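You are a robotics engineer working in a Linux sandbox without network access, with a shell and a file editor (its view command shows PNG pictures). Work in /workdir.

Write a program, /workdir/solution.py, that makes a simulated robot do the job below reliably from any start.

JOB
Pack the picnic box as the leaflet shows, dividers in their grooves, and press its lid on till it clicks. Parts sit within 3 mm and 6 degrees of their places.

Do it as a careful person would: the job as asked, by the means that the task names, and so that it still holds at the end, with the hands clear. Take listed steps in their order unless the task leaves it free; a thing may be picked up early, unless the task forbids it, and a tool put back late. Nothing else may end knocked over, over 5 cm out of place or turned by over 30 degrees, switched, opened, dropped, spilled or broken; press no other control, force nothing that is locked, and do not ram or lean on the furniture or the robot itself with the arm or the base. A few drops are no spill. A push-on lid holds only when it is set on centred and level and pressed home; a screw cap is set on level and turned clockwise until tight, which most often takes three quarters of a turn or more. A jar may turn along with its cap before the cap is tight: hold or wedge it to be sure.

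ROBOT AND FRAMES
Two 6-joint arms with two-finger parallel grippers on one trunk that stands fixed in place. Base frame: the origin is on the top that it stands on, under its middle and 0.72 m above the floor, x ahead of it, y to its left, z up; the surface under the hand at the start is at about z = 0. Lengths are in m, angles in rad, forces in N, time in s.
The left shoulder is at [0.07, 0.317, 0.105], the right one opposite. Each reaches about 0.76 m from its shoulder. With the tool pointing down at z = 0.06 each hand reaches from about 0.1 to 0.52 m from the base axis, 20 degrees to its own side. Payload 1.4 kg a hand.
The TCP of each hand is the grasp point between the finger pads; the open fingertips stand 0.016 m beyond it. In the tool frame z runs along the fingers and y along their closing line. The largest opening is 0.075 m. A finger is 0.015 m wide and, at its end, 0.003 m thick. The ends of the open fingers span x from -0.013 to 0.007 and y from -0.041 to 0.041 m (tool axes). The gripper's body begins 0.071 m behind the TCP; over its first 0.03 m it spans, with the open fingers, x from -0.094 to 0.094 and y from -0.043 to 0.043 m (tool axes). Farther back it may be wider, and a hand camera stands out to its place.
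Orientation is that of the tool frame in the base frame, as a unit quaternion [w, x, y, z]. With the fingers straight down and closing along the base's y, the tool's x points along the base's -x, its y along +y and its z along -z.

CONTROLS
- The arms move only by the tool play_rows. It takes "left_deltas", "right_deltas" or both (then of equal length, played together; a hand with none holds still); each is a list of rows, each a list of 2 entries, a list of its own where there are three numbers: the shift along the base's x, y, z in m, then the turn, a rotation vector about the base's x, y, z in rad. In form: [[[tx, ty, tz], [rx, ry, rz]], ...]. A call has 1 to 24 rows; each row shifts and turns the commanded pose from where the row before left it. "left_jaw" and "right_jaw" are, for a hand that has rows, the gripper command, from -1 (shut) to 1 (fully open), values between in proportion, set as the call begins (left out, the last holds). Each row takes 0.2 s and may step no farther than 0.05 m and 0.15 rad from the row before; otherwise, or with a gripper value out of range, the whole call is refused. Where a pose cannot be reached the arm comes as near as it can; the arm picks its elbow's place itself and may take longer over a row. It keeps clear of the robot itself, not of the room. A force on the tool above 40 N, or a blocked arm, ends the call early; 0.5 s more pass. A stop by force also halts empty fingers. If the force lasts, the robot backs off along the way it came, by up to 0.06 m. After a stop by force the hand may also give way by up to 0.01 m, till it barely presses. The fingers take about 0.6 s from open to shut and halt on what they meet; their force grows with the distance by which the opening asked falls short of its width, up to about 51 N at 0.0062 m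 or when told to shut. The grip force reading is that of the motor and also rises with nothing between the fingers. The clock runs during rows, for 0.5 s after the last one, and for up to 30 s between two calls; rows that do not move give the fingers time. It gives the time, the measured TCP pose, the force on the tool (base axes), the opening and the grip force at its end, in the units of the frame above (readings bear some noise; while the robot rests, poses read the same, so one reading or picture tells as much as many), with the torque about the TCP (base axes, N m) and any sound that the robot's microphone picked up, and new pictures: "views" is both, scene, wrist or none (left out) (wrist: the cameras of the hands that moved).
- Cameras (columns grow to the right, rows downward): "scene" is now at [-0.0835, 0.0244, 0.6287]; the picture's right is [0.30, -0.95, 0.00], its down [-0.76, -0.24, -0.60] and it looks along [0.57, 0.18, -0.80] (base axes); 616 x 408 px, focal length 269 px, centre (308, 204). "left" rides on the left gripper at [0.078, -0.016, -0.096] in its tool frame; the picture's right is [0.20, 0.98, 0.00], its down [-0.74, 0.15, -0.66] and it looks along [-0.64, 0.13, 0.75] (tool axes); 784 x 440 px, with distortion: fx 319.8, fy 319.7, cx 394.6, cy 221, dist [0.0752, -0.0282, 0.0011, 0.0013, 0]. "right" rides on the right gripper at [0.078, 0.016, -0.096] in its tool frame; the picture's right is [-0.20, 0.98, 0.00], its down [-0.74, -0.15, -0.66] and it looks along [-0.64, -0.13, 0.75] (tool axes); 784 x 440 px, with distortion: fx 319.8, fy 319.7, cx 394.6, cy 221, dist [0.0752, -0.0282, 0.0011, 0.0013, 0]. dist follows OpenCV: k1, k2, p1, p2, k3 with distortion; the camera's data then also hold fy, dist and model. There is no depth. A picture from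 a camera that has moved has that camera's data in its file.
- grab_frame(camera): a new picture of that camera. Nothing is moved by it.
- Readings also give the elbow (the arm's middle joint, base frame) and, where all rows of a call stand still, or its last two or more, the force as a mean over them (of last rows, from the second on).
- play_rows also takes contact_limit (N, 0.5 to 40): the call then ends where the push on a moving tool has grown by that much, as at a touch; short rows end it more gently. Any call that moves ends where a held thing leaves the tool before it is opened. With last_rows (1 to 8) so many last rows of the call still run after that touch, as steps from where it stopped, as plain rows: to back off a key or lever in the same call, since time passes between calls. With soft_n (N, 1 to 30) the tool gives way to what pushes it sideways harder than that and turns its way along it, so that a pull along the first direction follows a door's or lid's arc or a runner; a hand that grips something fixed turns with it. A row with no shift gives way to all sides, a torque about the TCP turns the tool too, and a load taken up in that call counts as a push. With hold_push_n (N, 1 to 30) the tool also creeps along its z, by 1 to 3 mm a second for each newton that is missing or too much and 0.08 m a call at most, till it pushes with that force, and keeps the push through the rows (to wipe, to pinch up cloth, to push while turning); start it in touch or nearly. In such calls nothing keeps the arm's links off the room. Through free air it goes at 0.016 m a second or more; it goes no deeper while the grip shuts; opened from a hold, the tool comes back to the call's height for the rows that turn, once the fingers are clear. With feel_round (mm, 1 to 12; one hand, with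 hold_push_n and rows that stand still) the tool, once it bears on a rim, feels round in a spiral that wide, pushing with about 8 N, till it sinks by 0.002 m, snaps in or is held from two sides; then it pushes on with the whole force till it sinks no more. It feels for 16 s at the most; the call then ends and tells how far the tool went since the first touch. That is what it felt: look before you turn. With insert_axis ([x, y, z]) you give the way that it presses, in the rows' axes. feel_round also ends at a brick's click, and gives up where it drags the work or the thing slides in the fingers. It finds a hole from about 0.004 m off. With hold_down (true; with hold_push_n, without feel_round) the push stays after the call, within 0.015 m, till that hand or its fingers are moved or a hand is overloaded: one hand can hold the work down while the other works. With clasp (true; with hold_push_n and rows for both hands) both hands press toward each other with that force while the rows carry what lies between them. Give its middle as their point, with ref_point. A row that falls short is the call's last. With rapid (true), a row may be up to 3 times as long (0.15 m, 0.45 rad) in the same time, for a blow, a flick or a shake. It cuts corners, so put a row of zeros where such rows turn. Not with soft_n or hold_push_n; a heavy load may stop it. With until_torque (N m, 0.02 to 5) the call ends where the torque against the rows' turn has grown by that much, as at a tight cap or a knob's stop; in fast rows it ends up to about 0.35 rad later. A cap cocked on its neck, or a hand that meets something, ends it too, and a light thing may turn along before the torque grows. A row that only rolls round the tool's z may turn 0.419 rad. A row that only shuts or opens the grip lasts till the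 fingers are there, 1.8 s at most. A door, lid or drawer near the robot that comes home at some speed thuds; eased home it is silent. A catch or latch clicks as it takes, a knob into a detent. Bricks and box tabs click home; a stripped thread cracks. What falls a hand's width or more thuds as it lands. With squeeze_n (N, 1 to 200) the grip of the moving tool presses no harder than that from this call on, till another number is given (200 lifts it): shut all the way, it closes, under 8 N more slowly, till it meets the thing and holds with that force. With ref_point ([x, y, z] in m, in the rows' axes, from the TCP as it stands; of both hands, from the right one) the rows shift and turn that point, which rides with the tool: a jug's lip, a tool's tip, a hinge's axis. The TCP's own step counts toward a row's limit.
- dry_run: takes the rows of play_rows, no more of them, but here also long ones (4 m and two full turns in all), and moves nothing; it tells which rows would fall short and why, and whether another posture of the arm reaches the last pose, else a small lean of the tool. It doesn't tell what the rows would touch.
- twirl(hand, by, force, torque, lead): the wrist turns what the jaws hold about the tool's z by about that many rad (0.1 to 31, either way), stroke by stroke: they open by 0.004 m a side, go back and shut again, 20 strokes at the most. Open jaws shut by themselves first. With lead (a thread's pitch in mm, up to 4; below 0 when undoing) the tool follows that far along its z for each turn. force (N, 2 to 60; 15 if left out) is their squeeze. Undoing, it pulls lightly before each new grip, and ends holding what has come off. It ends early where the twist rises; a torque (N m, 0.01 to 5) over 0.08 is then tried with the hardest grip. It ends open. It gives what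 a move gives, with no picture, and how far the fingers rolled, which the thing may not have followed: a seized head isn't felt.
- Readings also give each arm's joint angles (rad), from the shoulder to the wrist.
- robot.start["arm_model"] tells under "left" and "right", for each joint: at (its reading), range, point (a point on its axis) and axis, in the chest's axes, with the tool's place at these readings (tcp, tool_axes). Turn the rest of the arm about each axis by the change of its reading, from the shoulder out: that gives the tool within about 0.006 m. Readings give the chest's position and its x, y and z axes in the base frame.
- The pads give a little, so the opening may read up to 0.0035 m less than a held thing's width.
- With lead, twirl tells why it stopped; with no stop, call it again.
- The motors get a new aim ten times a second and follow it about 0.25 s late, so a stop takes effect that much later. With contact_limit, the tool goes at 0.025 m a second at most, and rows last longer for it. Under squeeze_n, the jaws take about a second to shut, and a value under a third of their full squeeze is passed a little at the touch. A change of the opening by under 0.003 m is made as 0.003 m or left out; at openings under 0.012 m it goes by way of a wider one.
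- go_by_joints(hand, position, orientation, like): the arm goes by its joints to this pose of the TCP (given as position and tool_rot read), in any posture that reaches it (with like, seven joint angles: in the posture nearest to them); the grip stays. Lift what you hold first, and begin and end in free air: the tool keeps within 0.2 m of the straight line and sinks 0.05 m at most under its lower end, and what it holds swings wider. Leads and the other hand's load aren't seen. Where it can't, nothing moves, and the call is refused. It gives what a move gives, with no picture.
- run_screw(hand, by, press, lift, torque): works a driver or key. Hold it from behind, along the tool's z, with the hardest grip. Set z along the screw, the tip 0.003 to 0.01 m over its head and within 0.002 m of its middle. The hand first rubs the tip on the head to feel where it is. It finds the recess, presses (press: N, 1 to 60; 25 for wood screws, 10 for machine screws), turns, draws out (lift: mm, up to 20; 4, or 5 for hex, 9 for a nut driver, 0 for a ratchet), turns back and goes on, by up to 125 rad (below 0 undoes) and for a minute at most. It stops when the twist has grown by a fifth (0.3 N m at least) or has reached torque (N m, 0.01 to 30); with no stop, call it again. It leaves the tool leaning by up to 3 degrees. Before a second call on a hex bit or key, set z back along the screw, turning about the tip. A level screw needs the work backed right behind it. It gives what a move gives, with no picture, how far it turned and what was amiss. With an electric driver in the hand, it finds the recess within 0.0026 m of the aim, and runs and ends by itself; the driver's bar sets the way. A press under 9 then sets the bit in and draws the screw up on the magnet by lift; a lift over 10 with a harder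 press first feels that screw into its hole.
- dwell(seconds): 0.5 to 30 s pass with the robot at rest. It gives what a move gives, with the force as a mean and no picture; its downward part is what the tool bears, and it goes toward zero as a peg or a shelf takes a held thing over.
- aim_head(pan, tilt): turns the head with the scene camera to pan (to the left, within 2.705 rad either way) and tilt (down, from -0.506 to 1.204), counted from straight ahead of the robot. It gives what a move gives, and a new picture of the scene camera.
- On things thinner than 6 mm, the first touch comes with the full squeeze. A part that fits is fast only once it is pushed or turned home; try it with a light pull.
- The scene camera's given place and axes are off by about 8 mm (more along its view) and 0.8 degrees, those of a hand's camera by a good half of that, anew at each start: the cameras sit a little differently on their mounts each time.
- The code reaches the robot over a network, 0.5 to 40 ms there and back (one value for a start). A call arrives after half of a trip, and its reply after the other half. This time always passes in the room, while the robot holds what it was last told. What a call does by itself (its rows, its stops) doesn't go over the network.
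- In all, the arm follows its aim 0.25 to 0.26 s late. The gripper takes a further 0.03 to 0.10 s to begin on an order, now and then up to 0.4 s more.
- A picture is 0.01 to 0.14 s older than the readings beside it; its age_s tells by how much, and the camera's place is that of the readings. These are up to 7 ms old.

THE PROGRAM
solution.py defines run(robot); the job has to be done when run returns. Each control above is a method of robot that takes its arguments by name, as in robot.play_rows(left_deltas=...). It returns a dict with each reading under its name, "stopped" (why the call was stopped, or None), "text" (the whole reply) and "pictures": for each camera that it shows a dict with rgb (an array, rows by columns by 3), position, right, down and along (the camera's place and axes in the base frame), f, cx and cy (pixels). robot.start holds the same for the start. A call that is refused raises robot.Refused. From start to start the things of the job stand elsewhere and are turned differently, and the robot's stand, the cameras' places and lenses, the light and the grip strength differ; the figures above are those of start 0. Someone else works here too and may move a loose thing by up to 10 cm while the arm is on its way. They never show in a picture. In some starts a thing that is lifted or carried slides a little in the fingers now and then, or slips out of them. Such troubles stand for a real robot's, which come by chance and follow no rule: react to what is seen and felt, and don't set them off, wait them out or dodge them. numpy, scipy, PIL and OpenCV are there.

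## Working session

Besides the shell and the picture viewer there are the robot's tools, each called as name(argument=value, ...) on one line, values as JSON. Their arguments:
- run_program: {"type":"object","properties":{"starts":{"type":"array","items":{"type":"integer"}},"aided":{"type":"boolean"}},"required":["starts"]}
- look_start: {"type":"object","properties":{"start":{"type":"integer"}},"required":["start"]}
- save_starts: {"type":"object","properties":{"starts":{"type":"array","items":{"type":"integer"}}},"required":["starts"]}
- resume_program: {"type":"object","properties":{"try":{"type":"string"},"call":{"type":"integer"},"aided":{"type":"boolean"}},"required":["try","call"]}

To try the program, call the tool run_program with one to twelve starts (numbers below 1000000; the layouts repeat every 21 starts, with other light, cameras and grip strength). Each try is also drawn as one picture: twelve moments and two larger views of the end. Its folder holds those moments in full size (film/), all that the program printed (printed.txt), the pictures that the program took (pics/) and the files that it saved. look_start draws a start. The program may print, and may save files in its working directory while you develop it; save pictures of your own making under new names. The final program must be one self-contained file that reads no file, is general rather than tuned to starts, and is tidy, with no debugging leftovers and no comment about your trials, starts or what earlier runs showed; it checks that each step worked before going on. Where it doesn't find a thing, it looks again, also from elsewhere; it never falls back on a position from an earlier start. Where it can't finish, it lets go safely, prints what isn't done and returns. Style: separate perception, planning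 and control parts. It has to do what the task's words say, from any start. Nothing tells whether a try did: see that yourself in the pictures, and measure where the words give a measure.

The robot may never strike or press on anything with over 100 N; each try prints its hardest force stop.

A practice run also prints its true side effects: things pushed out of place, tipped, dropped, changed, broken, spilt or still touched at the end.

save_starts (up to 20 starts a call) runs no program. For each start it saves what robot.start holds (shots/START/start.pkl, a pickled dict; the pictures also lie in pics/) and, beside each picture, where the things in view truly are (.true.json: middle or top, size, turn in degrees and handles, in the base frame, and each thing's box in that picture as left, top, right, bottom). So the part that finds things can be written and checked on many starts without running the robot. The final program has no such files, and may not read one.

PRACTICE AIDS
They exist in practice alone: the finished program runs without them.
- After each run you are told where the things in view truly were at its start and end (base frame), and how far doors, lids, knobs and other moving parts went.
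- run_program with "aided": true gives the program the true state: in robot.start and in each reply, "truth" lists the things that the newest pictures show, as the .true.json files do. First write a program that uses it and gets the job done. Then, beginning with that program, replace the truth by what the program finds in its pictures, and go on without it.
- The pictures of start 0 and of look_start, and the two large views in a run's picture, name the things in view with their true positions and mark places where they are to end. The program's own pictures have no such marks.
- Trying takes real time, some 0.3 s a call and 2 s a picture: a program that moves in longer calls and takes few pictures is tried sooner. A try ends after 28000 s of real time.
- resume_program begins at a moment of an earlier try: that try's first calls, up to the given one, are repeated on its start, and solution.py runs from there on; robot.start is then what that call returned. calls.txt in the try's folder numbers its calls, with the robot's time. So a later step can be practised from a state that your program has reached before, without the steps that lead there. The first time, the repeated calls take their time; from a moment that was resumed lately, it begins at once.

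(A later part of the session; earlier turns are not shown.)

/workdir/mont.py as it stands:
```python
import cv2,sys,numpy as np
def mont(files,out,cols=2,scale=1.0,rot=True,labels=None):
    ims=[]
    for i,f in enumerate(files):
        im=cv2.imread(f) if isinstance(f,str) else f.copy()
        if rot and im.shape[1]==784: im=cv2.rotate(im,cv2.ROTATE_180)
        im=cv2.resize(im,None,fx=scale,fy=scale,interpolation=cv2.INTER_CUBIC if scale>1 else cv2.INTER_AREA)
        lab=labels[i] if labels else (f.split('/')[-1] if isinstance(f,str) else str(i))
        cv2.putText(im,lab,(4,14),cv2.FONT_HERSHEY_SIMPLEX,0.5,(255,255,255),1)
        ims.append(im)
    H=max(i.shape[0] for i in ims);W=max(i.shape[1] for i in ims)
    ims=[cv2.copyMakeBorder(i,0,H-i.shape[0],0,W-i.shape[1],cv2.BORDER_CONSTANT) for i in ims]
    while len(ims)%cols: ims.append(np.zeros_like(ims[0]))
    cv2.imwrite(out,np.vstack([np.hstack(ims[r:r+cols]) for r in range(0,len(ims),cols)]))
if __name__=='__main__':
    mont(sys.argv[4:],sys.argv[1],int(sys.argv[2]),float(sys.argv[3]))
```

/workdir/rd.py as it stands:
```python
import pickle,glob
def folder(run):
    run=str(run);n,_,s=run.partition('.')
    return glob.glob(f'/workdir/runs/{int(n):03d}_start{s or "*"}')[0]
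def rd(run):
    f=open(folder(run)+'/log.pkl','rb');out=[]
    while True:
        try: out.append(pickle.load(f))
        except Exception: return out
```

```bash
cd /workdir && python3 fin.py 34 && cat rec.py && cat fin.py lg.py && grep -n "roll" runs/034_start80/dev.txt | grep -v "fits\|  roll" | head -40
```

```text
19 LD(0.7 0.1) SD(0.3 -0.2) ro(0.8 0.3) ro(-0.2 0.3) ro(0.9 -0.4) ro(0.6 -1.1) cu(-0.3 1.7) cu(-1.1 1.0) ca(-1.8 0.3 z14) ca(0.3 1.0 z14) om(-0.5 0.3) om(0.2 0.3) bo(0.4 0.3)
64 LD(0.0 -0.6) SD(-0.4 -1.0) ro(0.1 -0.4) ro(0.5 -0.4) ro(0.2 -2.5) ro(-0.8 -1.1) cu(1.1 0.3) cu(-0.4 0.3) ca(-2.5 -0.5 z14) ca(0.3 -0.5 z14) om(0.9 0.3) om(0.2 0.3 y-2) bo(-0.3 -0.5)
69 LD(1.4 -0.6) SD(-0.4 -1.0 t3) ro(3.6 -2.5) ro(1.2 -1.1) ro(1.6 -2.5) ro(0.6 -1.1) cu(1.1 0.3) cu(-1.1 -0.5) ca(-0.3 0.3 z14) ca(0.3 1.0 z14) om(-3.3 -1.2 t27 z22) om(1.0 -0.5 y22 t90) bo(0.4 -1.2)
70 LD(0.7 0.1) SD(0.3 -0.2) ro(0.1 -0.4) ro(1.2 -1.1) ro(0.2 0.3) ro(0.6 0.3) cu(0.4 -0.5) cu(-0.4 -1.2) ca(1.8 -0.5 z14) ca(0.3 -0.5 z14)
73 LD(-1.0 1.0)
74 LD(0.7 0.1) SD(0.3 -0.2) ro(0.1 1.0) ro(-0.9 -0.4) ro(0.2 0.3) ro(1.3 -1.8) cu(0.4 -0.5) cu(0.3 -0.5) ca(-0.3 0.3 z14) ca(0.3 1.0 z14) om(0.2 1.0 y2) om(-1.2 0.3) bo(-0.3 -1.9)
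75 LD(-0.0 -0.6) SD(0.3 -0.2) ro(0.8 -1.1) ro(-0.2 -1.1) ro(-1.9 -0.4) ro(-0.1 -1.8) cu(4.6 -0.5) cu(1.0 0.3) ca(2.5 0.3 z14) ca(-1.1 -0.5 z14) om(0.2 1.0) om(-1.9 -0.5) bo(-1.0 -1.2)
80 LD(0.7 0.0) SD(0.4 -0.2) ro(0.3 -3.6) ro(-0.8 0.1) ro(2.3 -1.1) ro(0.3 -1.4) cu(0.4 -0.1) cu(0.5 -1.2) ca(1.4 -0.1 z14) ca(0.4 0.8 z14) om(-0.9 -0.5) om(0.2 -0.1) bo(-0.1 0.4)
"""dev recorder: logs calls, snapshots the scene before each observe, checkpoints the packer."""
import pickle,io,os,time,sys,numpy as np
import main as M,cv2
cv2.setNumThreads(1)
np.set_printoptions(linewidth=200,suppress=True,precision=1)
SHARED={n:v for n,v in vars(M).items() if isinstance(v,(M.Kind,M.Solid))}
for n,v in list(SHARED.items()):
    if isinstance(v,M.Kind):
        SHARED[n+'.solids']=v.solids
IDS={id(v):n for n,v in SHARED.items()}
class P(pickle.Pickler):
    def persistent_id(s,o):
        if id(o) in IDS: return IDS[id(o)]
        if isinstance(o,Rec): return 'robot'
        if isinstance(o,(M.Picture,M.Match)): return 'none'
class U(pickle.Unpickler):
    robot=None
    def persistent_load(s,k): return s.robot if k=='robot' else None if k=='none' else SHARED[k]
def save(o,f):
    with open(f,'wb') as h: P(h,4).dump(o)
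def load(f,robot=None):
    u=U(open(f,'rb'));u.robot=robot;o=u.load()
    sc=o[0] if isinstance(o,tuple) else o.scene
    for h in sc.hands.values(): h.solids=M.finger_solids(h.width)
    for t in sc.things:
        t.solids=t.kind.solids;t.__dict__.setdefault('reversal',0.)
    sc.__dict__.setdefault('hints',{});sc.__dict__.setdefault('unsearched',np.ones(len(M.AROUND_MAT)))
    return o
EVENTS=('take','leave','jostle','lose','refute')
class Abort(Exception): pass
class Rec:
    setbacks=0;limit=99;calls=99999
    def __init__(s,robot,n=0):
        s.r=robot;s.start=robot.start;s.Refused=robot.Refused;s.n=n;s.clock=0;s.depth=0;os.makedirs('snap',exist_ok=True);s.f=open('log.pkl','wb');s.truth=robot.start.get('truth');s.keep('start',{},robot.start)
    def keep(s,name,kw,r):
        q={k:v for k,v in r.items() if k!='pictures'};pickle.dump((s.n,name,kw,q),s.f);s.f.flush();s.clock=r.get('clock',s.clock);s.truth=r.get('truth',s.truth)
    def __getattr__(s,name):
        def call(**kw):
            r=getattr(s.r,name)(**kw);s.n+=1;s.keep(name,kw,r);return r
        return call
def install(rec):
    out=open('dev.txt','w');t0=time.time()
    def log(*a):
        print(f'{rec.n:4d} {rec.clock:6.1f} {time.time()-t0:5.0f}',*a,file=out,flush=True)
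        rec.setbacks+=a[0]=='SETBACK'
        if a[0]=='=== ' and (rec.setbacks>=rec.limit or rec.n>rec.calls): raise Abort
    M.log=log
    obs=M.Scene.observe
    def observe(sc,name,data):
        save((sc,name,data,rec.truth),f'snap/{rec.n:04d}{name[0]}.pkl');t=time.process_time();obs(sc,name,data)
        log('  look',name,f'{time.process_time()-t:.1f}s',' | '.join(f'{k[:16]} {m.support:.2f}/{m.count}' if m else k for k,m in sc.fits if m or k=='WIDE'))
    M.Scene.observe=observe
    for nm in EVENTS:
        def wrap(nm,f):
            def g(sc,*a):
                rec.depth+=1
                if rec.depth==1: pickle.dump((rec.n,'event',nm,[('T',sc.things.index(x)) if isinstance(x,M.Thing) else ('H',x.name) if isinstance(x,M.Hand) else ('V',x) for x in a]),rec.f)
                try: return f(sc,*a)
                finally: rec.depth-=1
            return g
        if hasattr(M.Scene,nm): setattr(M.Scene,nm,wrap(nm,getattr(M.Scene,nm)))
    def checkpoint(pk,thing):
        log('=== ',thing.kind.name);save(pk,f'snap/cp{rec.n:04d}.pkl')
    M.checkpoint=checkpoint
    return log
def start_no():
    import re
    for p in [os.getcwd()]+list(os.environ.values()):
        m=re.search(r'start(\d+)',p)
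        if m: return int(m[1])
def run(robot,resume=None,only=None,limit=9,calls=900):
    rec=Rec(robot,int(resume[-8:-4]) if resume else 0);rec.limit=limit;rec.calls=calls;log=install(rec)
    try:
        if resume:
            pk=load(resume,rec);pk.finish()
        elif only is not None:
            pk=M.Packer(rec);pk.reviewed=True;pk.reviews=9;M.Packer.review=lambda s: s.locate(s.scene.box)
            for t in pk.scene.parts: t.packed=not any(k in t.kind.name for k in only)
            pk.run()
        else: M.run(rec)
    except Abort: print('ABORT')
    finally: log('end')
"""fin.py run[.start] : last true misfits in the box (aided runs)"""
import sys,glob,numpy as np;from ld import *
import main as M
NM={'long divider':'LD','short divider':'SD','seaweed rice roll':'ro','fluted cup':'cu','rice cake':'ca','omelette slice':'om','sauce bottle':'bo'}
PL=[('LD',0,19),('SD',16,-24.5),*[('ro',u,43.5) for u in(-63,-21,21,63)],('cu',-64,-25),('cu',-13,-25),('ca',-64,-25),('ca',-13,-25),('om',32.3,-25),('om',54.2,-25),('bo',79.5,-25)]
def final(run,upto=99999):
    box=None;res={};y0=None
    for n,nm,kw,q in load(run):
        if n>upto: break
        T=q.get('truth') or []
        for t in T:
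            if 'box' in t['name'] and 'centre' in t: box=t
        if box is None: continue
        if y0 is None: y0=-135 if abs(box['centre'][1])>.1 and abs((box['yaw']%180)-45)<20 else -90
        a=np.radians(box['yaw']+180*round((y0-box['yaw'])/180));R=np.array([[np.cos(a),np.sin(a)],[-np.sin(a),np.cos(a)]])
        for t in T:
            if t['name'] in NM and 'centre' in t and any(b is box for b in T):
                p=R@(np.array(t['centre'][:2])-box['centre'][:2])*1e3
                if abs(p[0])<95 and abs(p[1])<69 and t['foot_top_z'][0]<.03:
                    i=min((i for i in range(13) if PL[i][0]==NM[t['name']]),key=lambda i:np.hypot(*(p-PL[i][1:])))
                    yaw=(t['yaw']-np.degrees(a)+45)%90-45 if PL[i][0] in('LD','SD','om') else 0
                    res[i]=(n,p-PL[i][1:],yaw,t['tilt'],t['foot_top_z'][0]*1e3)
    return res
if __name__=='__main__':
  n,_,s=sys.argv[1].partition('.')
  for d in sorted(glob.glob(f'/workdir/runs/{int(n):03d}_start{s or "*"}')):
    r=final(n+'.'+d.split('start')[-1],*map(int,sys.argv[2:]))
    print(d.split('start')[-1],' '.join('%s(%.1f %.1f%s%s%s)'%(PL[i][0],*r[i][1],' y%d'%r[i][2] if abs(r[i][2])>1 else '',' t%d'%r[i][3] if r[i][3] else '',' z%d'%r[i][4] if r[i][4]>10.5 else '') for i in sorted(r)))
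"""lg.py run[.start] [first last] : compact log"""
import sys,glob,re
n,_,s=sys.argv[1].partition('.');a=[int(x) for x in sys.argv[2:]]+[0,99999][len(sys.argv)-2:]
AB={'long divider':'LD','short divider':'SD','blue cup':'BC','red cup':'RC','pink cake':'PC','green cake':'GC','omelette':'OM','bottle':'BO'}
for d in sorted(glob.glob(f'/workdir/runs/{int(n):03d}_start{s or "*"}')):
    print('##',d.split('start')[-1],end='');last=None;rep=0;cur=''
    out=[]
    for l in open(d+'/dev.txt'):
        m=re.match(r' *(\d+) +[\d.]+ +\d+ (.*)',l)
        if not m or not a[0]<=int(m[1])<=a[1]: continue
        t=m[2]
        for k,v in AB.items(): t=t.replace(k,v)
        t=re.sub(r'\s+',' ',t).replace('[ ','[').replace(' ]',']').strip()
        if t.startswith('==='): out.append([m[1],t[4:]])
        elif not out: continue
        elif t.startswith('pick'):
            q=re.match(r'pick \S+ (\w)\w+ \[(\S+) (\S+)\] \[(.*)\] tilt (\d+) (\w+)',t);out[-1].append(f'{q[1]}{q[5]}°'+('' if q[6]=='True' else '>'))
        elif t.startswith('DONE'):
            q=t.split(' ',3);out[-1].append('=aside' if q[2]=='inf' else f'={q[2]}'+(q[3] if float(q[2])>.6 else ''))
        elif t.startswith('BARRED'): out[-1].append('b')
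        elif t.startswith('home'): out[-1].append('h'+t.split('[')[1].split()[0])
        elif t.startswith('PACKED'):
            q=float(t.split()[-1])
            if len(out)>1 and out[-2][-1].startswith('=') and q<.6: out.pop()
            else: out[-1].append(f'ok{q}')
        elif t.startswith('REVIEW'): out[-1].append(t[7:].replace('0.','.'))
        elif t.startswith('SETBACK'): out[-1].append('!'+t[8:38])
    for o in out:
        k=' '.join(o[1:])
        if k==last: print('+',end='')
        else: print(f' | {o[0]} {k}',end='')
        last=k
    print()
1:   0    0.0     7   look scene 2.7s mat 0.91/169 | leaflet 0.93/108 | box found 1.77 0.96/49 | lid found 1.58 0.95/190 | long divider fou 1.00/40 | short divider fo 1.00/40 | roll found 1.62 1.00/25 | roll found 1.55 0.97/63 | roll found 1.48 1.00/60 | blue cup found 2 1.00/40 | red cup found 1. 0.95/40 | pink cake found  0.74/39 | green cake found 0.78/37 | omelette found 1 0.90/40 | bottle found 1.6 0.95/41
180: 143  191.6   575   look left 1.3s fingers 0.96/166 | mat 0.62/216 | lid found 1.74 0.96/181 | roll found 1.62 1.00/79 | roll found 1.61 0.99/72 | roll found 1.59 1.00/66 | blue cup found 1 0.94/36
181: 143  191.6   575 pick roll right [1.2 6.2] [132.6 203.9  14.9] tilt 29 True
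184: 147  202.1   596   look right 0.2s fingers 0.86/171 | mat 1.00/80 | roll 0.97/94 | roll 1.00/77
186: 150  205.2   604   look right 0.3s fingers 0.89/166 | mat 0.98/89 | roll 0.99/96 | roll 0.95/79 | roll 1.00/34
189: 152  207.4   610   look right 0.2s fingers 0.94/166 | mat 0.93/94 | roll 0.99/99 | roll 0.93/80 | roll 0.96/78
195: 158  217.4   639   look right 0.5s fingers 0.87/162 | mat 0.99/166 | box 0.91/135 | long divider 0.60/197 | short divider 0.64/39 | WIDE | roll 0.96/82 | lid 0.84/107
197: 160  219.6   647   look right 0.4s fingers 0.87/163 | mat 1.00/166 | box 0.92/118 | long divider 0.90/212 | short divider 0.83/63 | WIDE | roll 0.94/82 | lid 0.89/94
200: 162  222.5   657   look right 0.7s fingers 0.86/140 | mat 0.84/129 | WIDE | box 0.95/124 | long divider 0.90/200 | short divider 0.87/98 | roll 0.85/26 | lid 0.85/62
203: 165  225.9   666   look right 0.4s fingers 0.92/167 | mat 1.00/186 | box 0.96/123 | long divider 0.93/209 | short divider 0.83/59 | roll 0.87/38 | lid 0.83/101
204: 165  225.9   666 DONE roll 0.69 [ 0.2 -2.  -0.   0.2  0.   0. ]
207: 168  228.3   672   look right 0.8s fingers 0.96/167 | mat 1.00/160 | box 0.86/174 | long divider 0.94/150 | short divider 0.91/54 | roll 0.93/46 | lid 0.89/104
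208: 168  228.3   672 PACKED roll 0.66
210: 168  228.3   673 pick roll left [ 2.8 10. ] [264.4 358.5  21. ] tilt 1 False
212: 171  232.8   681   look left 0.3s fingers 0.95/176 | mat 1.00/120 | roll 0.89/83 | lid 0.91/328
214: 174  235.9   689   look left 0.2s fingers 0.93/175 | mat 1.00/117 | roll 0.90/94 | lid 0.91/293
217: 176  238.1   695   look left 0.3s fingers 0.95/175 | mat 1.00/78 | roll 0.89/106 | lid 0.92/258
224: 183  248.8   723   look left 0.5s fingers 0.91/153 | mat 1.00/169 | box 0.89/151 | long divider 0.95/86 | WIDE | roll 0.99/87 | roll 1.00/41 | lid 0.93/73
226: 185  252.1   733   look left 0.8s fingers 0.87/169 | mat 0.95/169 | box 0.73/173 | long divider 0.95/39 | roll 0.84/86 | blue cup 0.69/42 | lid 1.00/40
229: 188  255.9   745   look left 1.0s fingers 0.94/175 | mat 1.00/156 | box 0.65/155 | long divider 0.95/77 | roll 0.98/82 | roll 1.00/22 | lid 0.95/73
230: 188  255.9   745 DONE roll inf [-127.3 -175.    -4.6    0.5    0.4    0. ]
232: 188  255.9   745 pick roll right [ 2.3 10. ] [227.4 145.5  21.1] tilt 20 True
235: 192  265.3   763   look right 0.2s fingers 0.95/171 | mat 0.99/160 | roll 1.00/89 | lid 0.94/235
237: 195  268.1   770   look right 0.2s fingers 0.94/166 | mat 0.94/160 | roll 0.98/97 | lid 0.92/223
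240: 197  270.3   776   look right 0.3s fingers 0.95/166 | mat 0.82/157 | roll 0.98/100 | roll 1.00/29 | lid 0.88/208
246: 203  277.7   793   look right 0.6s fingers 0.91/162 | mat 1.00/160 | box 0.91/139 | long divider 0.91/210 | short divider 0.67/36 | roll 0.98/82 | lid 0.78/41
248: 205  280.3   801   look right 0.4s fingers 0.86/161 | mat 1.00/141 | box 0.92/154 | long divider 0.89/230 | short divider 0.94/53 | roll 0.83/83 | lid 0.75/24
251: 207  282.8   810   look right 0.8s fingers 0.89/141 | mat 1.00/146 | box 0.87/143 | long divider 0.85/262 | short divider 1.00/93 | roll 0.27/33
254: 209  285.3   817   look right 0.8s fingers 0.88/139 | mat 1.00/146 | box 0.83/141 | long divider 0.84/261 | short divider 1.00/92 | roll 0.30/33
257: 212  288.8   826   look right 0.4s fingers 0.92/172 | mat 1.00/174 | box 0.92/157 | long divider 0.90/224 | short divider 0.96/49 | roll 0.98/49 | lid 0.71/24
258: 212  288.8   826 DONE roll 0.81 [ 1.4 -2.  -0.   0.3  0.2 -0. ]
261: 215  290.7   832   look right 0.4s fingers 0.94/172 | mat 1.00/165 | box 0.95/151 | long divider 0.90/172 | short divider 0.89/64 | roll 0.98/42 | omelette 0.94/18 | lid 0.91/109
263: 218  294.2   841   look right 0.5s fingers 0.92/172 | mat 0.99/133 | box 0.96/144 | long divider 0.92/114 | short divider 0.59/58 | WIDE | roll 0.90/60 | lid 0.90/59
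264: 218  294.2   842 PACKED roll 1.15
266: 218  294.2   842 pick roll right [ 0.9 10. ] [226.2  35.2  21.1] tilt 0 True
268: 221  301.4   857   look right 0.9s fingers 0.95/172 | mat 0.99/172 | box 0.57/42 | long divider 0.95/20 | roll 0.98/81 | blue cup 0.73/41 | lid 0.92/138
270: 224  305.1   866   look right 0.5s fingers 0.96/166 | mat 0.97/171 | box 0.92/61 | roll 0.87/90 | blue cup 0.76/63 | lid 0.94/125
273: 226  307.6   872   look right 1.1s fingers 0.95/166 | mat 0.98/175 | box 0.63/60 | roll 0.84/102 | blue cup 0.65/62 | lid 0.99/67 | roll found 1.13 0.64/22
279: 232  315.6   892   look right 0.3s fingers 0.91/159 | mat 1.00/141 | box 0.98/133 | long divider 0.88/129 | short divider 0.83/60 | roll 0.95/87 | red cup 0.83/71 | omelette 1.00/61
281: 234  317.9   899   look right 0.4s fingers 0.89/159 | mat 1.00/129 | box 0.93/151 | long divider 0.72/155 | short divider 0.86/81 | roll 0.97/86 | red cup 0.83/52 | omelette 0.97/67
```

```bash
cd /workdir && python3 lg.py 34.80 && sed -n 192,204p runs/034_start80/dev.txt | cut -c1-200 && sed -n 240,258p runs/034_start80/dev.txt | cut -c1-200; cat replay.py rv.py inh.py
```

```text
## 80 | 0 box  | 6 LD r10° h2.5 h2.4 !it has not found its second gr | 45 LD h2.3 h2.4 =0.75[0.4 2.2 -0.1 -0.1 0.1 0.1] | 93 SD r0° h-1.2 =0.12 | 140 roll r29° =0.69[0.2 -2. -0. 0.2 0. 0.] | 165 roll ok0.66 | 168 roll l1°> =aside | 188 roll r20° =0.81[1.4 -2. -0. 0.3 0.2 -0.] | 212 roll ok1.15 | 218 roll r0° =0.37 | 243 roll l1°> =aside | 275 roll r0° =0.23 | 301 BC r12° =0.51 | 321 RC r2° =0.36 | 343 PC b b r36°> =aside | 368 PC r1° =0.25 | 393 GC r2° =0.13 | 417 OM r15° =0.31 | 444 OM r2° =0.20 | 475 BO r10° =0.20 | 495 box .21 .21 1.00 1.18 .34 .40 .31 .15 .38 1.24 .31 .19 .17 | 501 roll ok0.74 | 504 roll r1° =0.37 | 533 GC r1° =0.69[1.9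 0.9 0.2 -0.1 -0. -0.] | 563 GC ok0.69 | 563 box .22 .21 .99 .42 .61 .31 .32 .19 .39 .41 .30 .20 .17 | 569 roll ok0.25 | 572 lid l20° =0.72[-2.1 0.4 0.4 -0. 0.1 -0.1]
 155  212.3   623    slide [ 0.8  0.5  0.4  2.8  1.3 -1.1] [-0.9 -4.4 -1.4]
 156  212.3   623 bring room 4.483520161013893
 157  217.4   636    travel [ 1.   0.5  3.1 -0.8 -9.6 -8.1]
 158  217.4   639   look right 0.5s fingers 0.87/162 | mat 0.99/166 | box 0.91/135 | long divider 0.60/197 | short divider 0.64/39 | WIDE | roll 0.96/82 | lid 0.84/107
 159  219.6   644    slide [-0.4  0.1  0.4  1.2  1.9  2.3] [-1.6 -0.9 -0.8]
 160  219.6   647   look right 0.4s fingers 0.87/163 | mat 1.00/166 | box 0.92/118 | long divider 0.90/212 | short divider 0.83/63 | WIDE | roll 0.94/82 | lid 0.89/94
 160  219.6   647    miss [ 0.8  0.6 -0.5  0.8 -4.4  4.9]
 161  222.5   654    slide [-0.6  0.  -0.   0.4  2.  -0.4] [-0.7 -1.   0. ]
 162  222.5   657   look right 0.7s fingers 0.86/140 | mat 0.84/129 | WIDE | box 0.95/124 | long divider 0.90/200 | short divider 0.87/98 | roll 0.85/26 | lid 0.85/62
 162  222.5   657    miss [ 0.7 -0.3  0.3 -2.3 -3.9 -8.3]
 164  225.9   664    slide [-0.4 -0.5 -1.8  2.7 -3.5 -1.5] [ 0.2  0.3 -0.7]
 165  225.9   666   look right 0.4s fingers 0.92/167 | mat 1.00/186 | box 0.96/123 | long divider 0.93/209 | short divider 0.83/59 | roll 0.87/38 | lid 0.83/101
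 165  225.9   666 DONE roll 0.69 [ 0.2 -2.  -0.   0.2  0.   0. ]
 197  270.3   776   look right 0.3s fingers 0.95/166 | mat 0.82/157 | roll 0.98/100 | roll 1.00/29 | lid 0.88/208
 197  270.3   776    miss [ 0.1 -0.9  0.7 -3.   1.1 -3.9]
 198  272.4   780  nip 10.6 1 2.1 0.8
 200  275.1   785    slide [ 0.3  0.6 -2.6  1.7  1.6 -2.5] [0.9 3.3 0. ]
 201  275.1   786 bring room -0.009010080453657893
 202  277.7   791    travel [ 1.2  1.7  1.8  2.  -7.5 -6.1]
 203  277.7   793   look right 0.6s fingers 0.91/162 | mat 1.00/160 | box 0.91/139 | long divider 0.91/210 | short divider 0.67/36 | roll 0.98/82 | lid 0.78/41
 204  280.3   798    slide [-0.2 -0.3 -0.4 -1.4  1.9 -0.8] [-1.7 -1.5 -1.1]
 205  280.3   801   look right 0.4s fingers 0.86/161 | mat 1.00/141 | box 0.92/154 | long divider 0.89/230 | short divider 0.94/53 | roll 0.83/83 | lid 0.75/24
 205  280.3   801    miss [-0.7 -0.3  0.3 -1.5 -0.2 -0.9]
 206  282.8   807    slide [ 0.   0.1 -1.2 -1.8 -2.3 -1.8] [-1.6 -0.9 -0.1]
 207  282.8   810   look right 0.8s fingers 0.89/141 | mat 1.00/146 | box 0.87/143 | long divider 0.85/262 | short divider 1.00/93 | roll 0.27/33
 207  282.8   810    miss [-0.3 -0.5  2.   1.8  3.2 -1.3]
 208  285.3   815    slide [-1.1 -0.4 -1.7 -0.4  2.8  1.8] [ 1.6  0.8 -0.6]
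 209  285.3   817   look right 0.8s fingers 0.88/139 | mat 1.00/146 | box 0.83/141 | long divider 0.84/261 | short divider 1.00/92 | roll 0.30/33
 209  285.3   817    miss [ 0.8  0.7  1.8  0.9 -2.2 -1.3]
 211  288.8   824    slide [ 0.2 -0.1 -1.8  3.  -1.6 -5.6] [ 0.   0.1 -0.6]
 212  288.8   826   look right 0.4s fingers 0.92/172 | mat 1.00/174 | box 0.92/157 | long divider 0.90/224 | short divider 0.96/49 | roll 0.98/49 | lid 0.71/24
 212  288.8   826 DONE roll 0.81 [ 1.4 -2.  -0.   0.3  0.2 -0. ]
"""replay.py run [first last] : rerun the perception over a run's log, from the checkpoint before first"""
import sys,glob,time,pickle,rec
import main as M
from main import *
from rd import rd,folder
NAME={'roll':'seaweed rice roll','blue cup':'fluted cup','red cup':'fluted cup','pink cake':'rice cake','green cake':'rice cake','omelette':'omelette slice','bottle':'sauce bottle','lid':'snap lid','box':'picnic box'}
def replay(run,last=9999,first=0):
    d=folder(run);L=rd(run);sc=None
    cp=max([int(f[-8:-4]) for f in glob.glob(d+'/snap/cp*.pkl') if int(f[-8:-4])<=first],default=0)
    def look(n):
        for f in glob.glob(f'{d}/snap/{n:04d}?.pkl'):
            yield rec.load(f)
    if cp: sc=rec.load(f'{d}/snap/cp{cp:04d}.pkl').scene
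    for n,name,kw,r in L:
        if n>last: return
        if cp and n<=cp: continue
        if name=='event':
            getattr(sc,kw)(*[sc.things[v] if k=='T' else sc.hands[v] if k=='H' else v for k,v in r]);continue
        if name=='start':
            s=int(d.split('start')[-1]);old,nm,data,tr=next(look(0));st=dict(r);st['pictures']={}
            for h in HANDS:
                P=old.hands[h].reading@old.hands[h].camera.base;st['pictures'][h]=dict(right=P[:3,0],down=P[:3,1],along=P[:3,2],position=P[:3,3])
            sc=Scene(st)
        elif name not in('grab_frame','dry_run'): sc.read(r)
        for old,nm,data,truth in look(n):
            sc.focus=None if old.focus is None else sc.things[old.things.index(old.focus)]
            sc.parts[:]=[sc.things[old.things.index(t)] for t in old.parts]
            t=time.time();sc.observe(nm,data);sc.dt=time.time()-t;yield n,nm,sc,truth
def short(k): return k if k=='WIDE' else ''.join(w[0] for w in k.split()[:2]).upper()+'*'*('found' in k) if ' ' in k.split(' found')[0] else k.split()[0][:3]+'*'*('found' in k)
def inbox(sc,t,truth):
    """estimated and true middle in the box frame, mm"""
    b=[x for x in truth or [] if x['name']=='picnic box']
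    if not b or not t.known: return None
    B=shift(*b[0]['centre'][:2],.006)@turn(2,b[0]['yaw']*DEG);e=carry(inverse(sc.box.pose),t.middle[None])[0]
    c=[(carry(inverse(B),np.array([x['centre']]))[0],x) for x in truth if x['name']==NAME.get(t.kind.name,t.kind.name)]
    if not c: return None
    p,x=min(c,key=lambda q:norm(q[0]-e));return e*1e3,p*1e3,x
def fmt(v): return '('+' '.join('%.1f'%x for x in v)+')'
if __name__=='__main__':
    a=[int(x) for x in sys.argv[2:]]+[0,9999][len(sys.argv)-2:]
    for n,nm,sc,truth in replay(sys.argv[1],a[1],a[0]):
        if n>=a[0]:
            t=sc.focus;q=t and t is not sc.box and inbox(sc,t,truth)
            ex=f" {'H' if isinstance(t.parent,Hand) else 'B' if t.parent else 'T'} err{fmt(q[0]-q[1])} true{fmt(q[1])} t{np.arccos(min(1,abs(t.pose[2,2])))/DEG:.0f}/{q[2]['tilt']}" if q else ''
            print(n,nm[0]+ex,' '.join(f'{short(k)}{m.support*100:.0f}' if m else k for k,m in sc.fits if (m or k=='WIDE') and k!='mat'),flush=True)
"""rv.py run scale w h idx[:x:y].. : replay with current code and draw overlays to v/a.png"""
import sys
from replay import *
from mont import mont
s=float(sys.argv[2]);w,h=int(sys.argv[3]),int(sys.argv[4]);ids={int(a.split(':')[0]):[int(v) for v in a.split(':')[1:]] or ([392,220] if w>700 else [385,290]) for a in sys.argv[5:]};ims=[];lab=[]
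for n,nm,sc,truth in replay(sys.argv[1],max(ids),min(ids)):
    if n in ids:
        x,y=ids[n];im=cv2.cvtColor((255*(sc.picture.rgb.clip(0,255)/255)**.8).astype('u1'),cv2.COLOR_RGB2BGR)
        if sc.close: im=cv2.rotate(im,cv2.ROTATE_180)
        x0,y0=x-w//2,y-h//2
        im=cv2.resize(cv2.copyMakeBorder(im,200,200,200,200,0)[y0+200:y0+200+h,x0+200:x0+200+w],None,fx=s,fy=s,interpolation=cv2.INTER_CUBIC)
        for _,m in sc.fits:
            if m is None: continue
            o,e,st,miss,sw=m.dbg
            for u,k,dd in zip(o.pixels,st,miss):
                if sc.close: u=sc.picture.size-1-u
                cv2.circle(im,tuple(np.round((u-(x0,y0)+.5)*s-.5).astype(int)),1,(0,255,0) if k>.1 and abs(dd)<.5 else (255,255,0) if k>.1 and abs(dd)<1 else (255,0,255),-1)
        ims.append(im);lab.append(str(n))
mont(ims,'/workdir/v/a.png',max(1,int(1600/(w*s))) if len(ims)>1 else 1,1,labels=lab,rot=False)
"""inh.py run.. : in-hand middle (tool frame, mm): at take, and estimate/truth at the last look before the descent"""
import sys,glob,re,rec,main as M,numpy as np,collections,pickle
from main import *
from replay import NAME
np.set_printoptions(precision=1,suppress=True,sign=' ',floatmode='fixed')
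R=collections.defaultdict(list)
verbose=[a for a in sys.argv[1:] if not a[0].isdigit()]
for arg in [a for a in sys.argv[1:] if a[0].isdigit()]:
 n,_,s=arg.partition('.')
 for d in sorted(glob.glob(f'/workdir/runs/{int(n):03d}_start{s or "*"}')):
    st=d.split('start')[-1];cur=None;rows=[]
    def flush():
        if rows:
            k,kind,prior,est,true,tl,w=rows[-1];true=np.mean([r[4] for r in rows[-3:]],0)
            R[kind].append([prior-true,est-true])
            if kind in verbose: print(n,st,k,kind,'prior-true',prior-true,'est-true',est-true,'tilt est/true',tl,'w %.1f'%w)
    for f in sorted(glob.glob(d+'/snap/[0-9]*[lr].pkl')):
        sc,nm,data,tr=rec.load(f);h=sc.hands[nm];t=h.held
        key=None if t is None else t.base.tobytes()
        if key!=cur: flush();rows=[];cur=key
        if t is None or not t.kind.small or not sc.in_box(t.middle) or t.middle[2]<.048 or not sc.box.sure: continue
        b=[x for x in tr if x['name']=='picnic box']
        if not b: continue
        sc.observe(nm,data);b=b[0]
        yaw=b['yaw']+180*round((heading(sc.box.pose)/DEG-b['yaw'])/180);TB=shift(*b['centre'][:2],.006)@turn(2,yaw*DEG)
        c=[(carry(sc.box.pose@inverse(TB),np.array([x['centre']]))[0],x) for x in tr if x['name']==NAME.get(t.kind.name,t.kind.name)]
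        if not c: continue
        p,x=min(c,key=lambda q:norm(q[0]-t.middle))
        mid=lambda P:carry(P,t.kind.middle[None])[0]*1e3
        rows.append((int(f[-9:-5]),t.kind.name.split()[-1],mid(t.base),mid(t.local),carry(inverse(h.pose),p[None])[0]*1e3,'%.0f/%d'%(np.arccos(min(1,abs(t.pose[2,2])))/DEG,x['tilt']),(h.girth-h.width)*1e3))
    flush()
for k,v in R.items():
    v=np.array(v);print(k,len(v),'prior-true | est-true\n  med',*np.median(v,0),' sd',*v.std(0),' max',*abs(v).max(0))
```

```bash
cd /workdir && python3 replay.py 34.80 143 170 | cut -c1-260
```

```text
143 l T err(0.0 -0.8 1.2) true(-315.1 -226.5 9.0) t1/0 fin96 lid*96 rol*100 rol*99 rol*100 BC*94
147 r fin86 rol96 rol100
150 r fin89 rol99 rol95 WIDE rol100
152 r fin93 rol100 rol94 rol99
158 r H err(-0.2 3.4 -0.5) true(-63.7 40.9 71.0) t1/1 fin88 box93 LD60 SD64 rol82 lid83
160 r H err(0.5 2.4 0.7) true(-62.7 38.9 56.0) t2/1 fin87 box89 LD89 SD86 rol78 lid85
162 r H err(-1.0 2.6 0.0) true(-62.7 39.9 19.0) t1/0 fin86 WIDE box94 LD61 SD76 WIDE rol100 lid82
165 r B err(-0.1 1.6 -0.1) true(-62.7 39.9 19.0) t0/0 fin93 box97 LD95 SD81 rol83 lid85
168 r B err(-0.0 1.7 -0.1) true(-62.7 39.9 19.0) t0/0 fin96 box87 LD94 SD93 rol94 lid92
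```

```bash
cd /workdir && python3 rv.py 34.80 1.6 490 330 158:390:240 160:390:240 162:390:240 168:390:240 499:392:220 501:392:220
```

```text
(no output)
```

View /workdir/v/a.png

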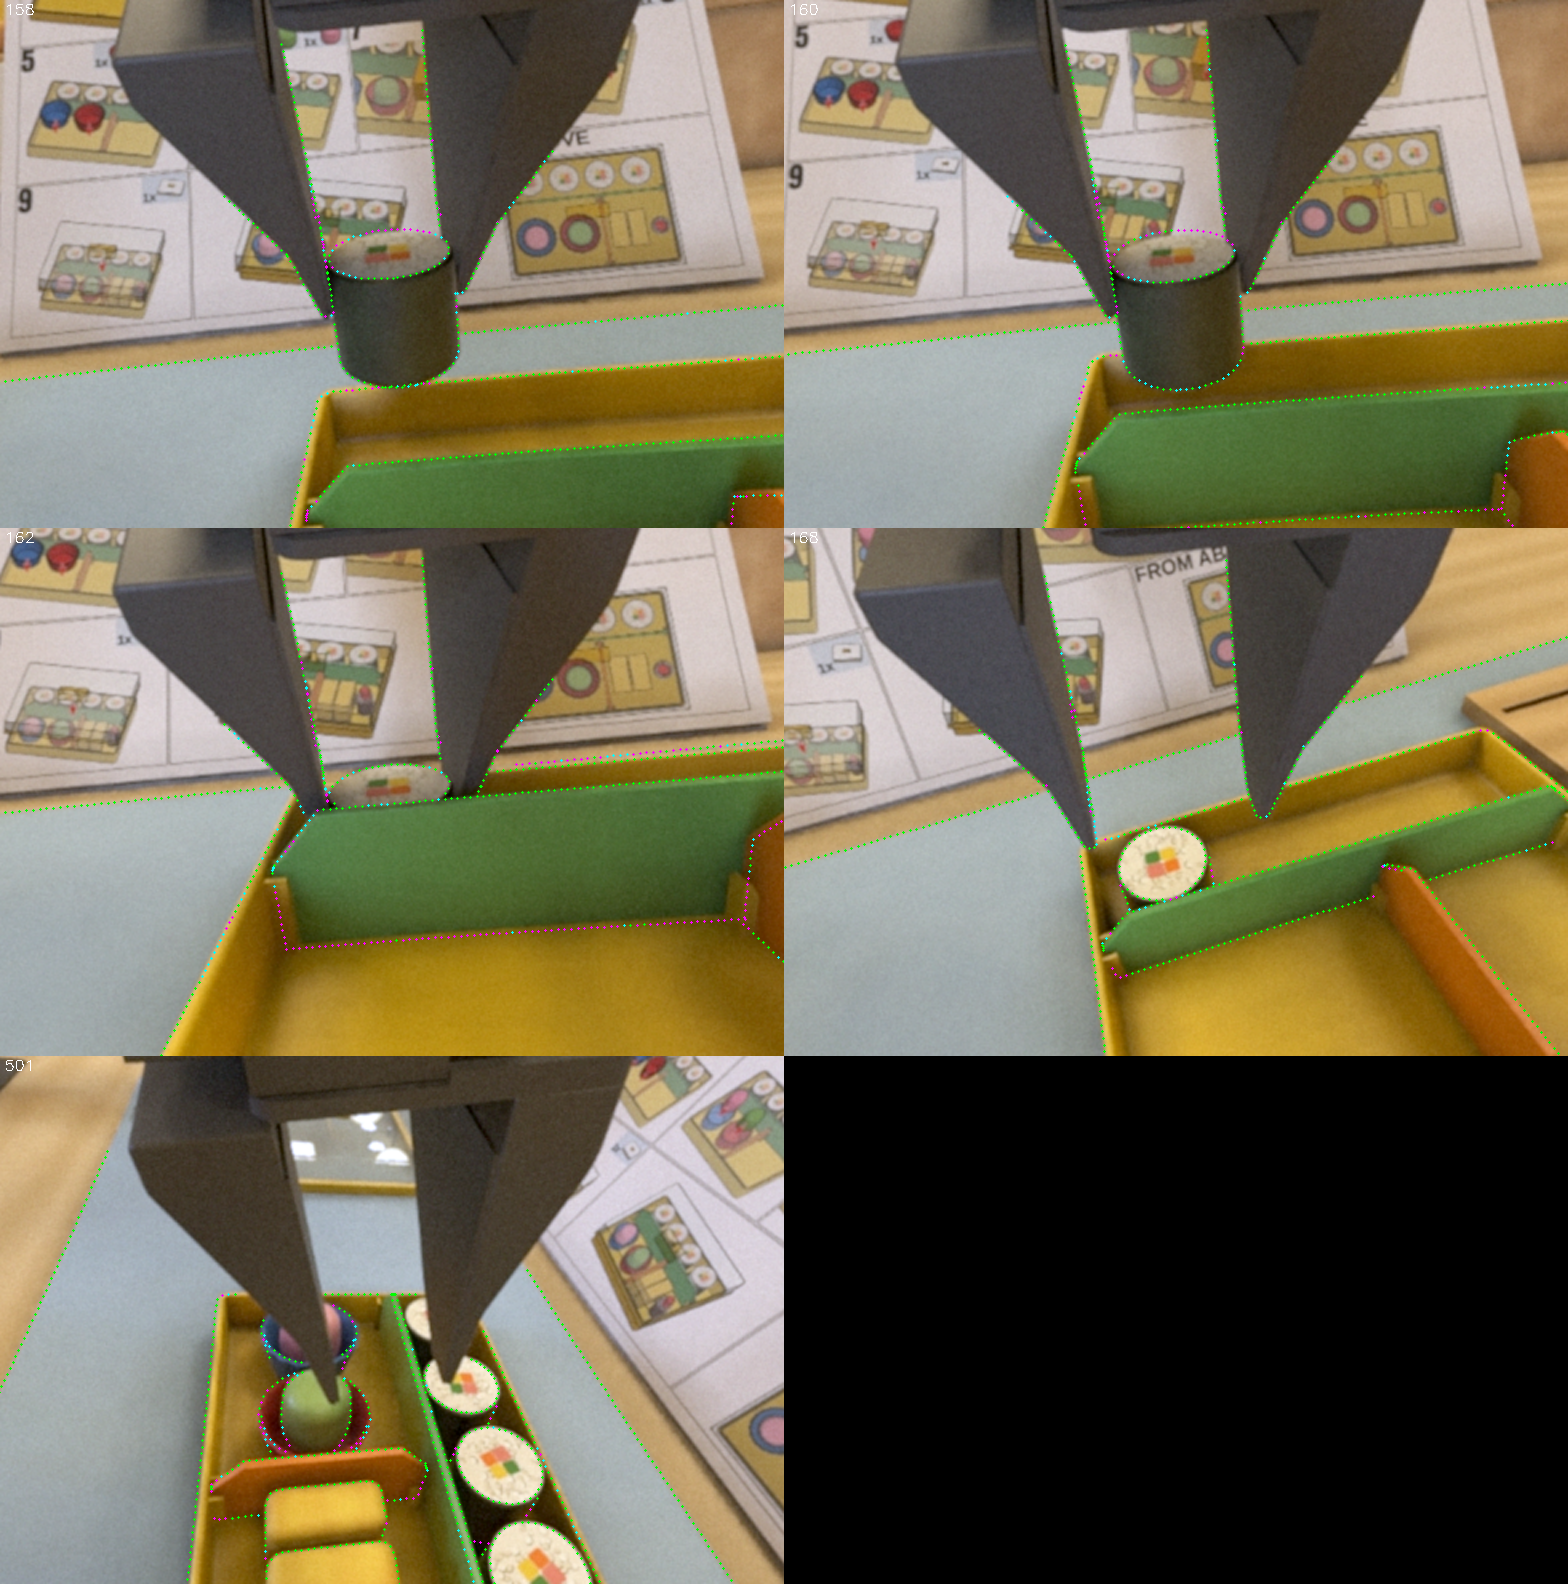

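```bash
cd /workdir; time python3 inh.py 34 roll omelette
```

```text
34 19 117 roll prior-true [-0.0  0.2 -0.8] est-true [ 0.1  0.3 -0.5] tilt est/true 0/0 w 2.0
34 19 141 roll prior-true [-1.0  0.4  0.5] est-true [-1.1  0.5  0.8] tilt est/true 0/0 w 2.8
34 19 168 roll prior-true [-0.2  0.1 -0.2] est-true [-0.4  0.3  0.0] tilt est/true 0/0 w 2.5
34 19 293 roll prior-true [-0.7  0.4  0.5] est-true [-0.6  0.5  0.7] tilt est/true 0/0 w 1.8
34 19 487 omelette prior-true [-2.2  0.3 -4.2] est-true [-0.1  0.3  0.3] tilt est/true 0/2 w 2.2
34 19 512 omelette prior-true [-1.2  0.3 -1.5] est-true [-0.6  0.3 -0.2] tilt est/true 0/1 w 1.9
34 64 130 roll prior-true [-1.0 -0.2  0.4] est-true [-1.3 -0.2  0.4] tilt est/true 0/0 w 2.6
34 64 155 roll prior-true [-0.9  0.3 -0.8] est-true [-0.6  0.3 -0.7] tilt est/true 0/0 w 2.4
34 64 203 roll prior-true [-0.8  0.4  0.7] est-true [-1.1  0.5  0.8] tilt est/true 0/0 w 2.0
34 64 250 roll prior-true [-0.4  0.4 -0.4] est-true [-0.7  0.3 -0.4] tilt est/true 1/0 w 2.6
34 64 432 omelette prior-true [-2.8 -0.7 -3.5] est-true [-0.6 -0.6  1.5] tilt est/true 0/1 w 1.2
34 64 453 omelette prior-true [-0.7 -0.2  0.4] est-true [-0.8 -0.2  0.6] tilt est/true 0/1 w 2.3
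34 69 134 roll prior-true [-3.0  1.6  1.2] est-true [-2.4  1.7  0.9] tilt est/true 0/0 w 2.6
34 69 184 roll prior-true [-0.3  1.1  0.1] est-true [ 0.1  1.1 -0.7] tilt est/true 0/0 w 2.8
34 69 229 roll prior-true [-1.1  1.1  0.5] est-true [-1.3  1.2  0.5] tilt est/true 0/0 w 2.3
34 69 254 roll prior-true [ 0.1  0.7 -1.1] est-true [ 0.5  0.7 -1.2] tilt est/true 0/0 w 2.1
34 69 366 omelette prior-true [ 1.0  0.3 -4.0] est-true [ 2.5  0.4 -3.4] tilt est/true 0/2 w 1.8
34 69 400 omelette prior-true [ 0.8  0.6 -4.8] est-true [ 0.4  0.8  0.0] tilt est/true 1/1 w 1.5
34 69 435 omelette prior-true [ 3.2 -0.1 -1.3] est-true [ 3.0 -0.1 -1.7] tilt est/true 0/94 w 3.5
34 69 589 omelette prior-true [ 3.1  0.3 -2.8] est-true [ 1.5  0.3 -1.8] tilt est/true 0/2 w 1.1
34 70 216 roll prior-true [ 0.8  0.9  1.4] est-true [-0.4  1.0  1.2] tilt est/true 0/0 w 2.9
34 70 254 roll prior-true [ 1.6  0.9  1.7] est-true [-0.7  1.1  0.7] tilt est/true 0/0 w 2.2
34 70 434 roll prior-true [ 0.7  0.3 -1.8] est-true [ 0.6  0.2 -1.3] tilt est/true 0/0 w 1.7
34 70 523 roll prior-true [-0.6  0.7 -1.3] est-true [-1.1  0.8 -0.7] tilt est/true 1/0 w 2.4
34 74 173 roll prior-true [-0.1  2.0 -2.6] est-true [-0.6  2.2 -2.0] tilt est/true 1/0 w 2.8
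34 74 212 roll prior-true [ 2.3  0.4 -1.8] est-true [ 2.0  0.6 -1.0] tilt est/true 1/1 w 2.3
34 74 247 roll prior-true [ 1.0  1.5 -2.4] est-true [ 0.3  1.4 -1.8] tilt est/true 0/0 w 2.0
34 74 292 roll prior-true [-2.3  0.3 -0.5] est-true [-2.3  0.5 -0.4] tilt est/true 0/0 w 2.5
34 74 339 roll prior-true [-3.3  0.7 -0.6] est-true [-2.1  0.9 -0.7] tilt est/true 1/0 w 2.3
34 74 552 omelette prior-true [ 1.7  0.6 -8.3] est-true [ 3.5  0.7 -4.5] tilt est/true 0/3 w 1.9
34 74 573 omelette prior-true [-0.8 -1.1 -3.5] est-true [ 0.4 -1.2 -2.4] tilt est/true 1/2 w 1.7
34 75 116 roll prior-true [-0.2  0.4 -0.1] est-true [-0.5  0.3  0.1] tilt est/true 0/0 w 2.0
34 75 140 roll prior-true [-0.2  0.4 -0.5] est-true [-0.4  0.4  0.2] tilt est/true 0/0 w 1.9
34 75 192 roll prior-true [-1.0  0.6 -0.0] est-true [-0.2  0.6 -0.2] tilt est/true 0/0 w 2.5
34 75 240 roll prior-true [-0.3  0.6 -0.8] est-true [-0.6  0.6 -0.5] tilt est/true 1/0 w 2.2
34 75 395 omelette prior-true [ 0.0  0.6 -5.5] est-true [ 1.0  0.6 -2.1] tilt est/true 0/3 w 1.6
34 75 420 omelette prior-true [ 0.1  0.8 -1.4] est-true [-0.7  0.9  0.6] tilt est/true 0/2 w 2.8
34 80 160 roll prior-true [-3.9 -0.7  0.3] est-true [-2.7 -0.9  3.6] tilt est/true 0/1 w 2.1
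34 80 205 roll prior-true [-1.1 -0.8  1.0] est-true [-1.6 -0.9  1.0] tilt est/true 0/0 w 2.1
34 80 238 roll prior-true [-0.4  0.5 -0.4] est-true [-0.6  0.4 -0.2] tilt est/true 0/0 w 1.9
34 80 296 roll prior-true [ 0.2  0.4 -0.5] est-true [-0.5  0.2 -0.4] tilt est/true 0/0 w 2.6
34 80 437 omelette prior-true [ 0.2  0.5 -3.2] est-true [-0.7  0.5  1.3] tilt est/true 0/1 w 2.2
34 80 470 omelette prior-true [-1.0  0.3 -2.3] est-true [ 0.7  0.3 -1.0] tilt est/true 1/2 w 1.5
34 80 528 roll prior-true [-0.3  0.7  0.3] est-true [-0.5  0.6 -0.1] tilt est/true 1/1 w 2.4
roll 30 prior-true | est-true
  med [-0.4  0.4 -0.3] [-0.6  0.5 -0.2]  sd [ 1.3  0.6  1.0] [ 0.9  0.6  1.1]  max [ 3.9  2.0  2.6] [ 2.7  2.2  3.6]
cup 15 prior-true | est-true
  med [-0.7 -0.2 -0.5] [-0.6 -0.2 -0.7]  sd [ 1.0  0.5  0.6] [ 0.8  0.5  0.5]  max [ 2.8  0.9  1.7] [ 1.7  0.8  1.9]
cake 20 prior-true | est-true
  med [-0.9 -0.1 -0.1] [-0.7 -0.0  0.0]  sd [  7.9  26.5  13.6] [  7.9  26.5  13.6]  max [  36.6  121.4   62.2] [  36.6  121.4   62.2]
omelette 14 prior-true | est-true
  med [ 0.1  0.3 -3.4] [ 0.4  0.3 -0.6]  sd [ 1.7  0.5  2.1] [ 1.4  0.6  1.7]  max [ 3.2  1.1  8.3] [ 3.5  1.2  4.5]
bottle 6 prior-true | est-true
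  med [-0.2 -0.6  0.3] [ 0.1 -0.6 -0.1]  sd [ 0.5  0.4  1.2] [ 0.5  0.5  0.7]  max [ 1.0  1.1  2.7] [ 0.9  1.3  1.6]
real	2m5.121s
user	2m15.784s
sys	0m2.625s
```

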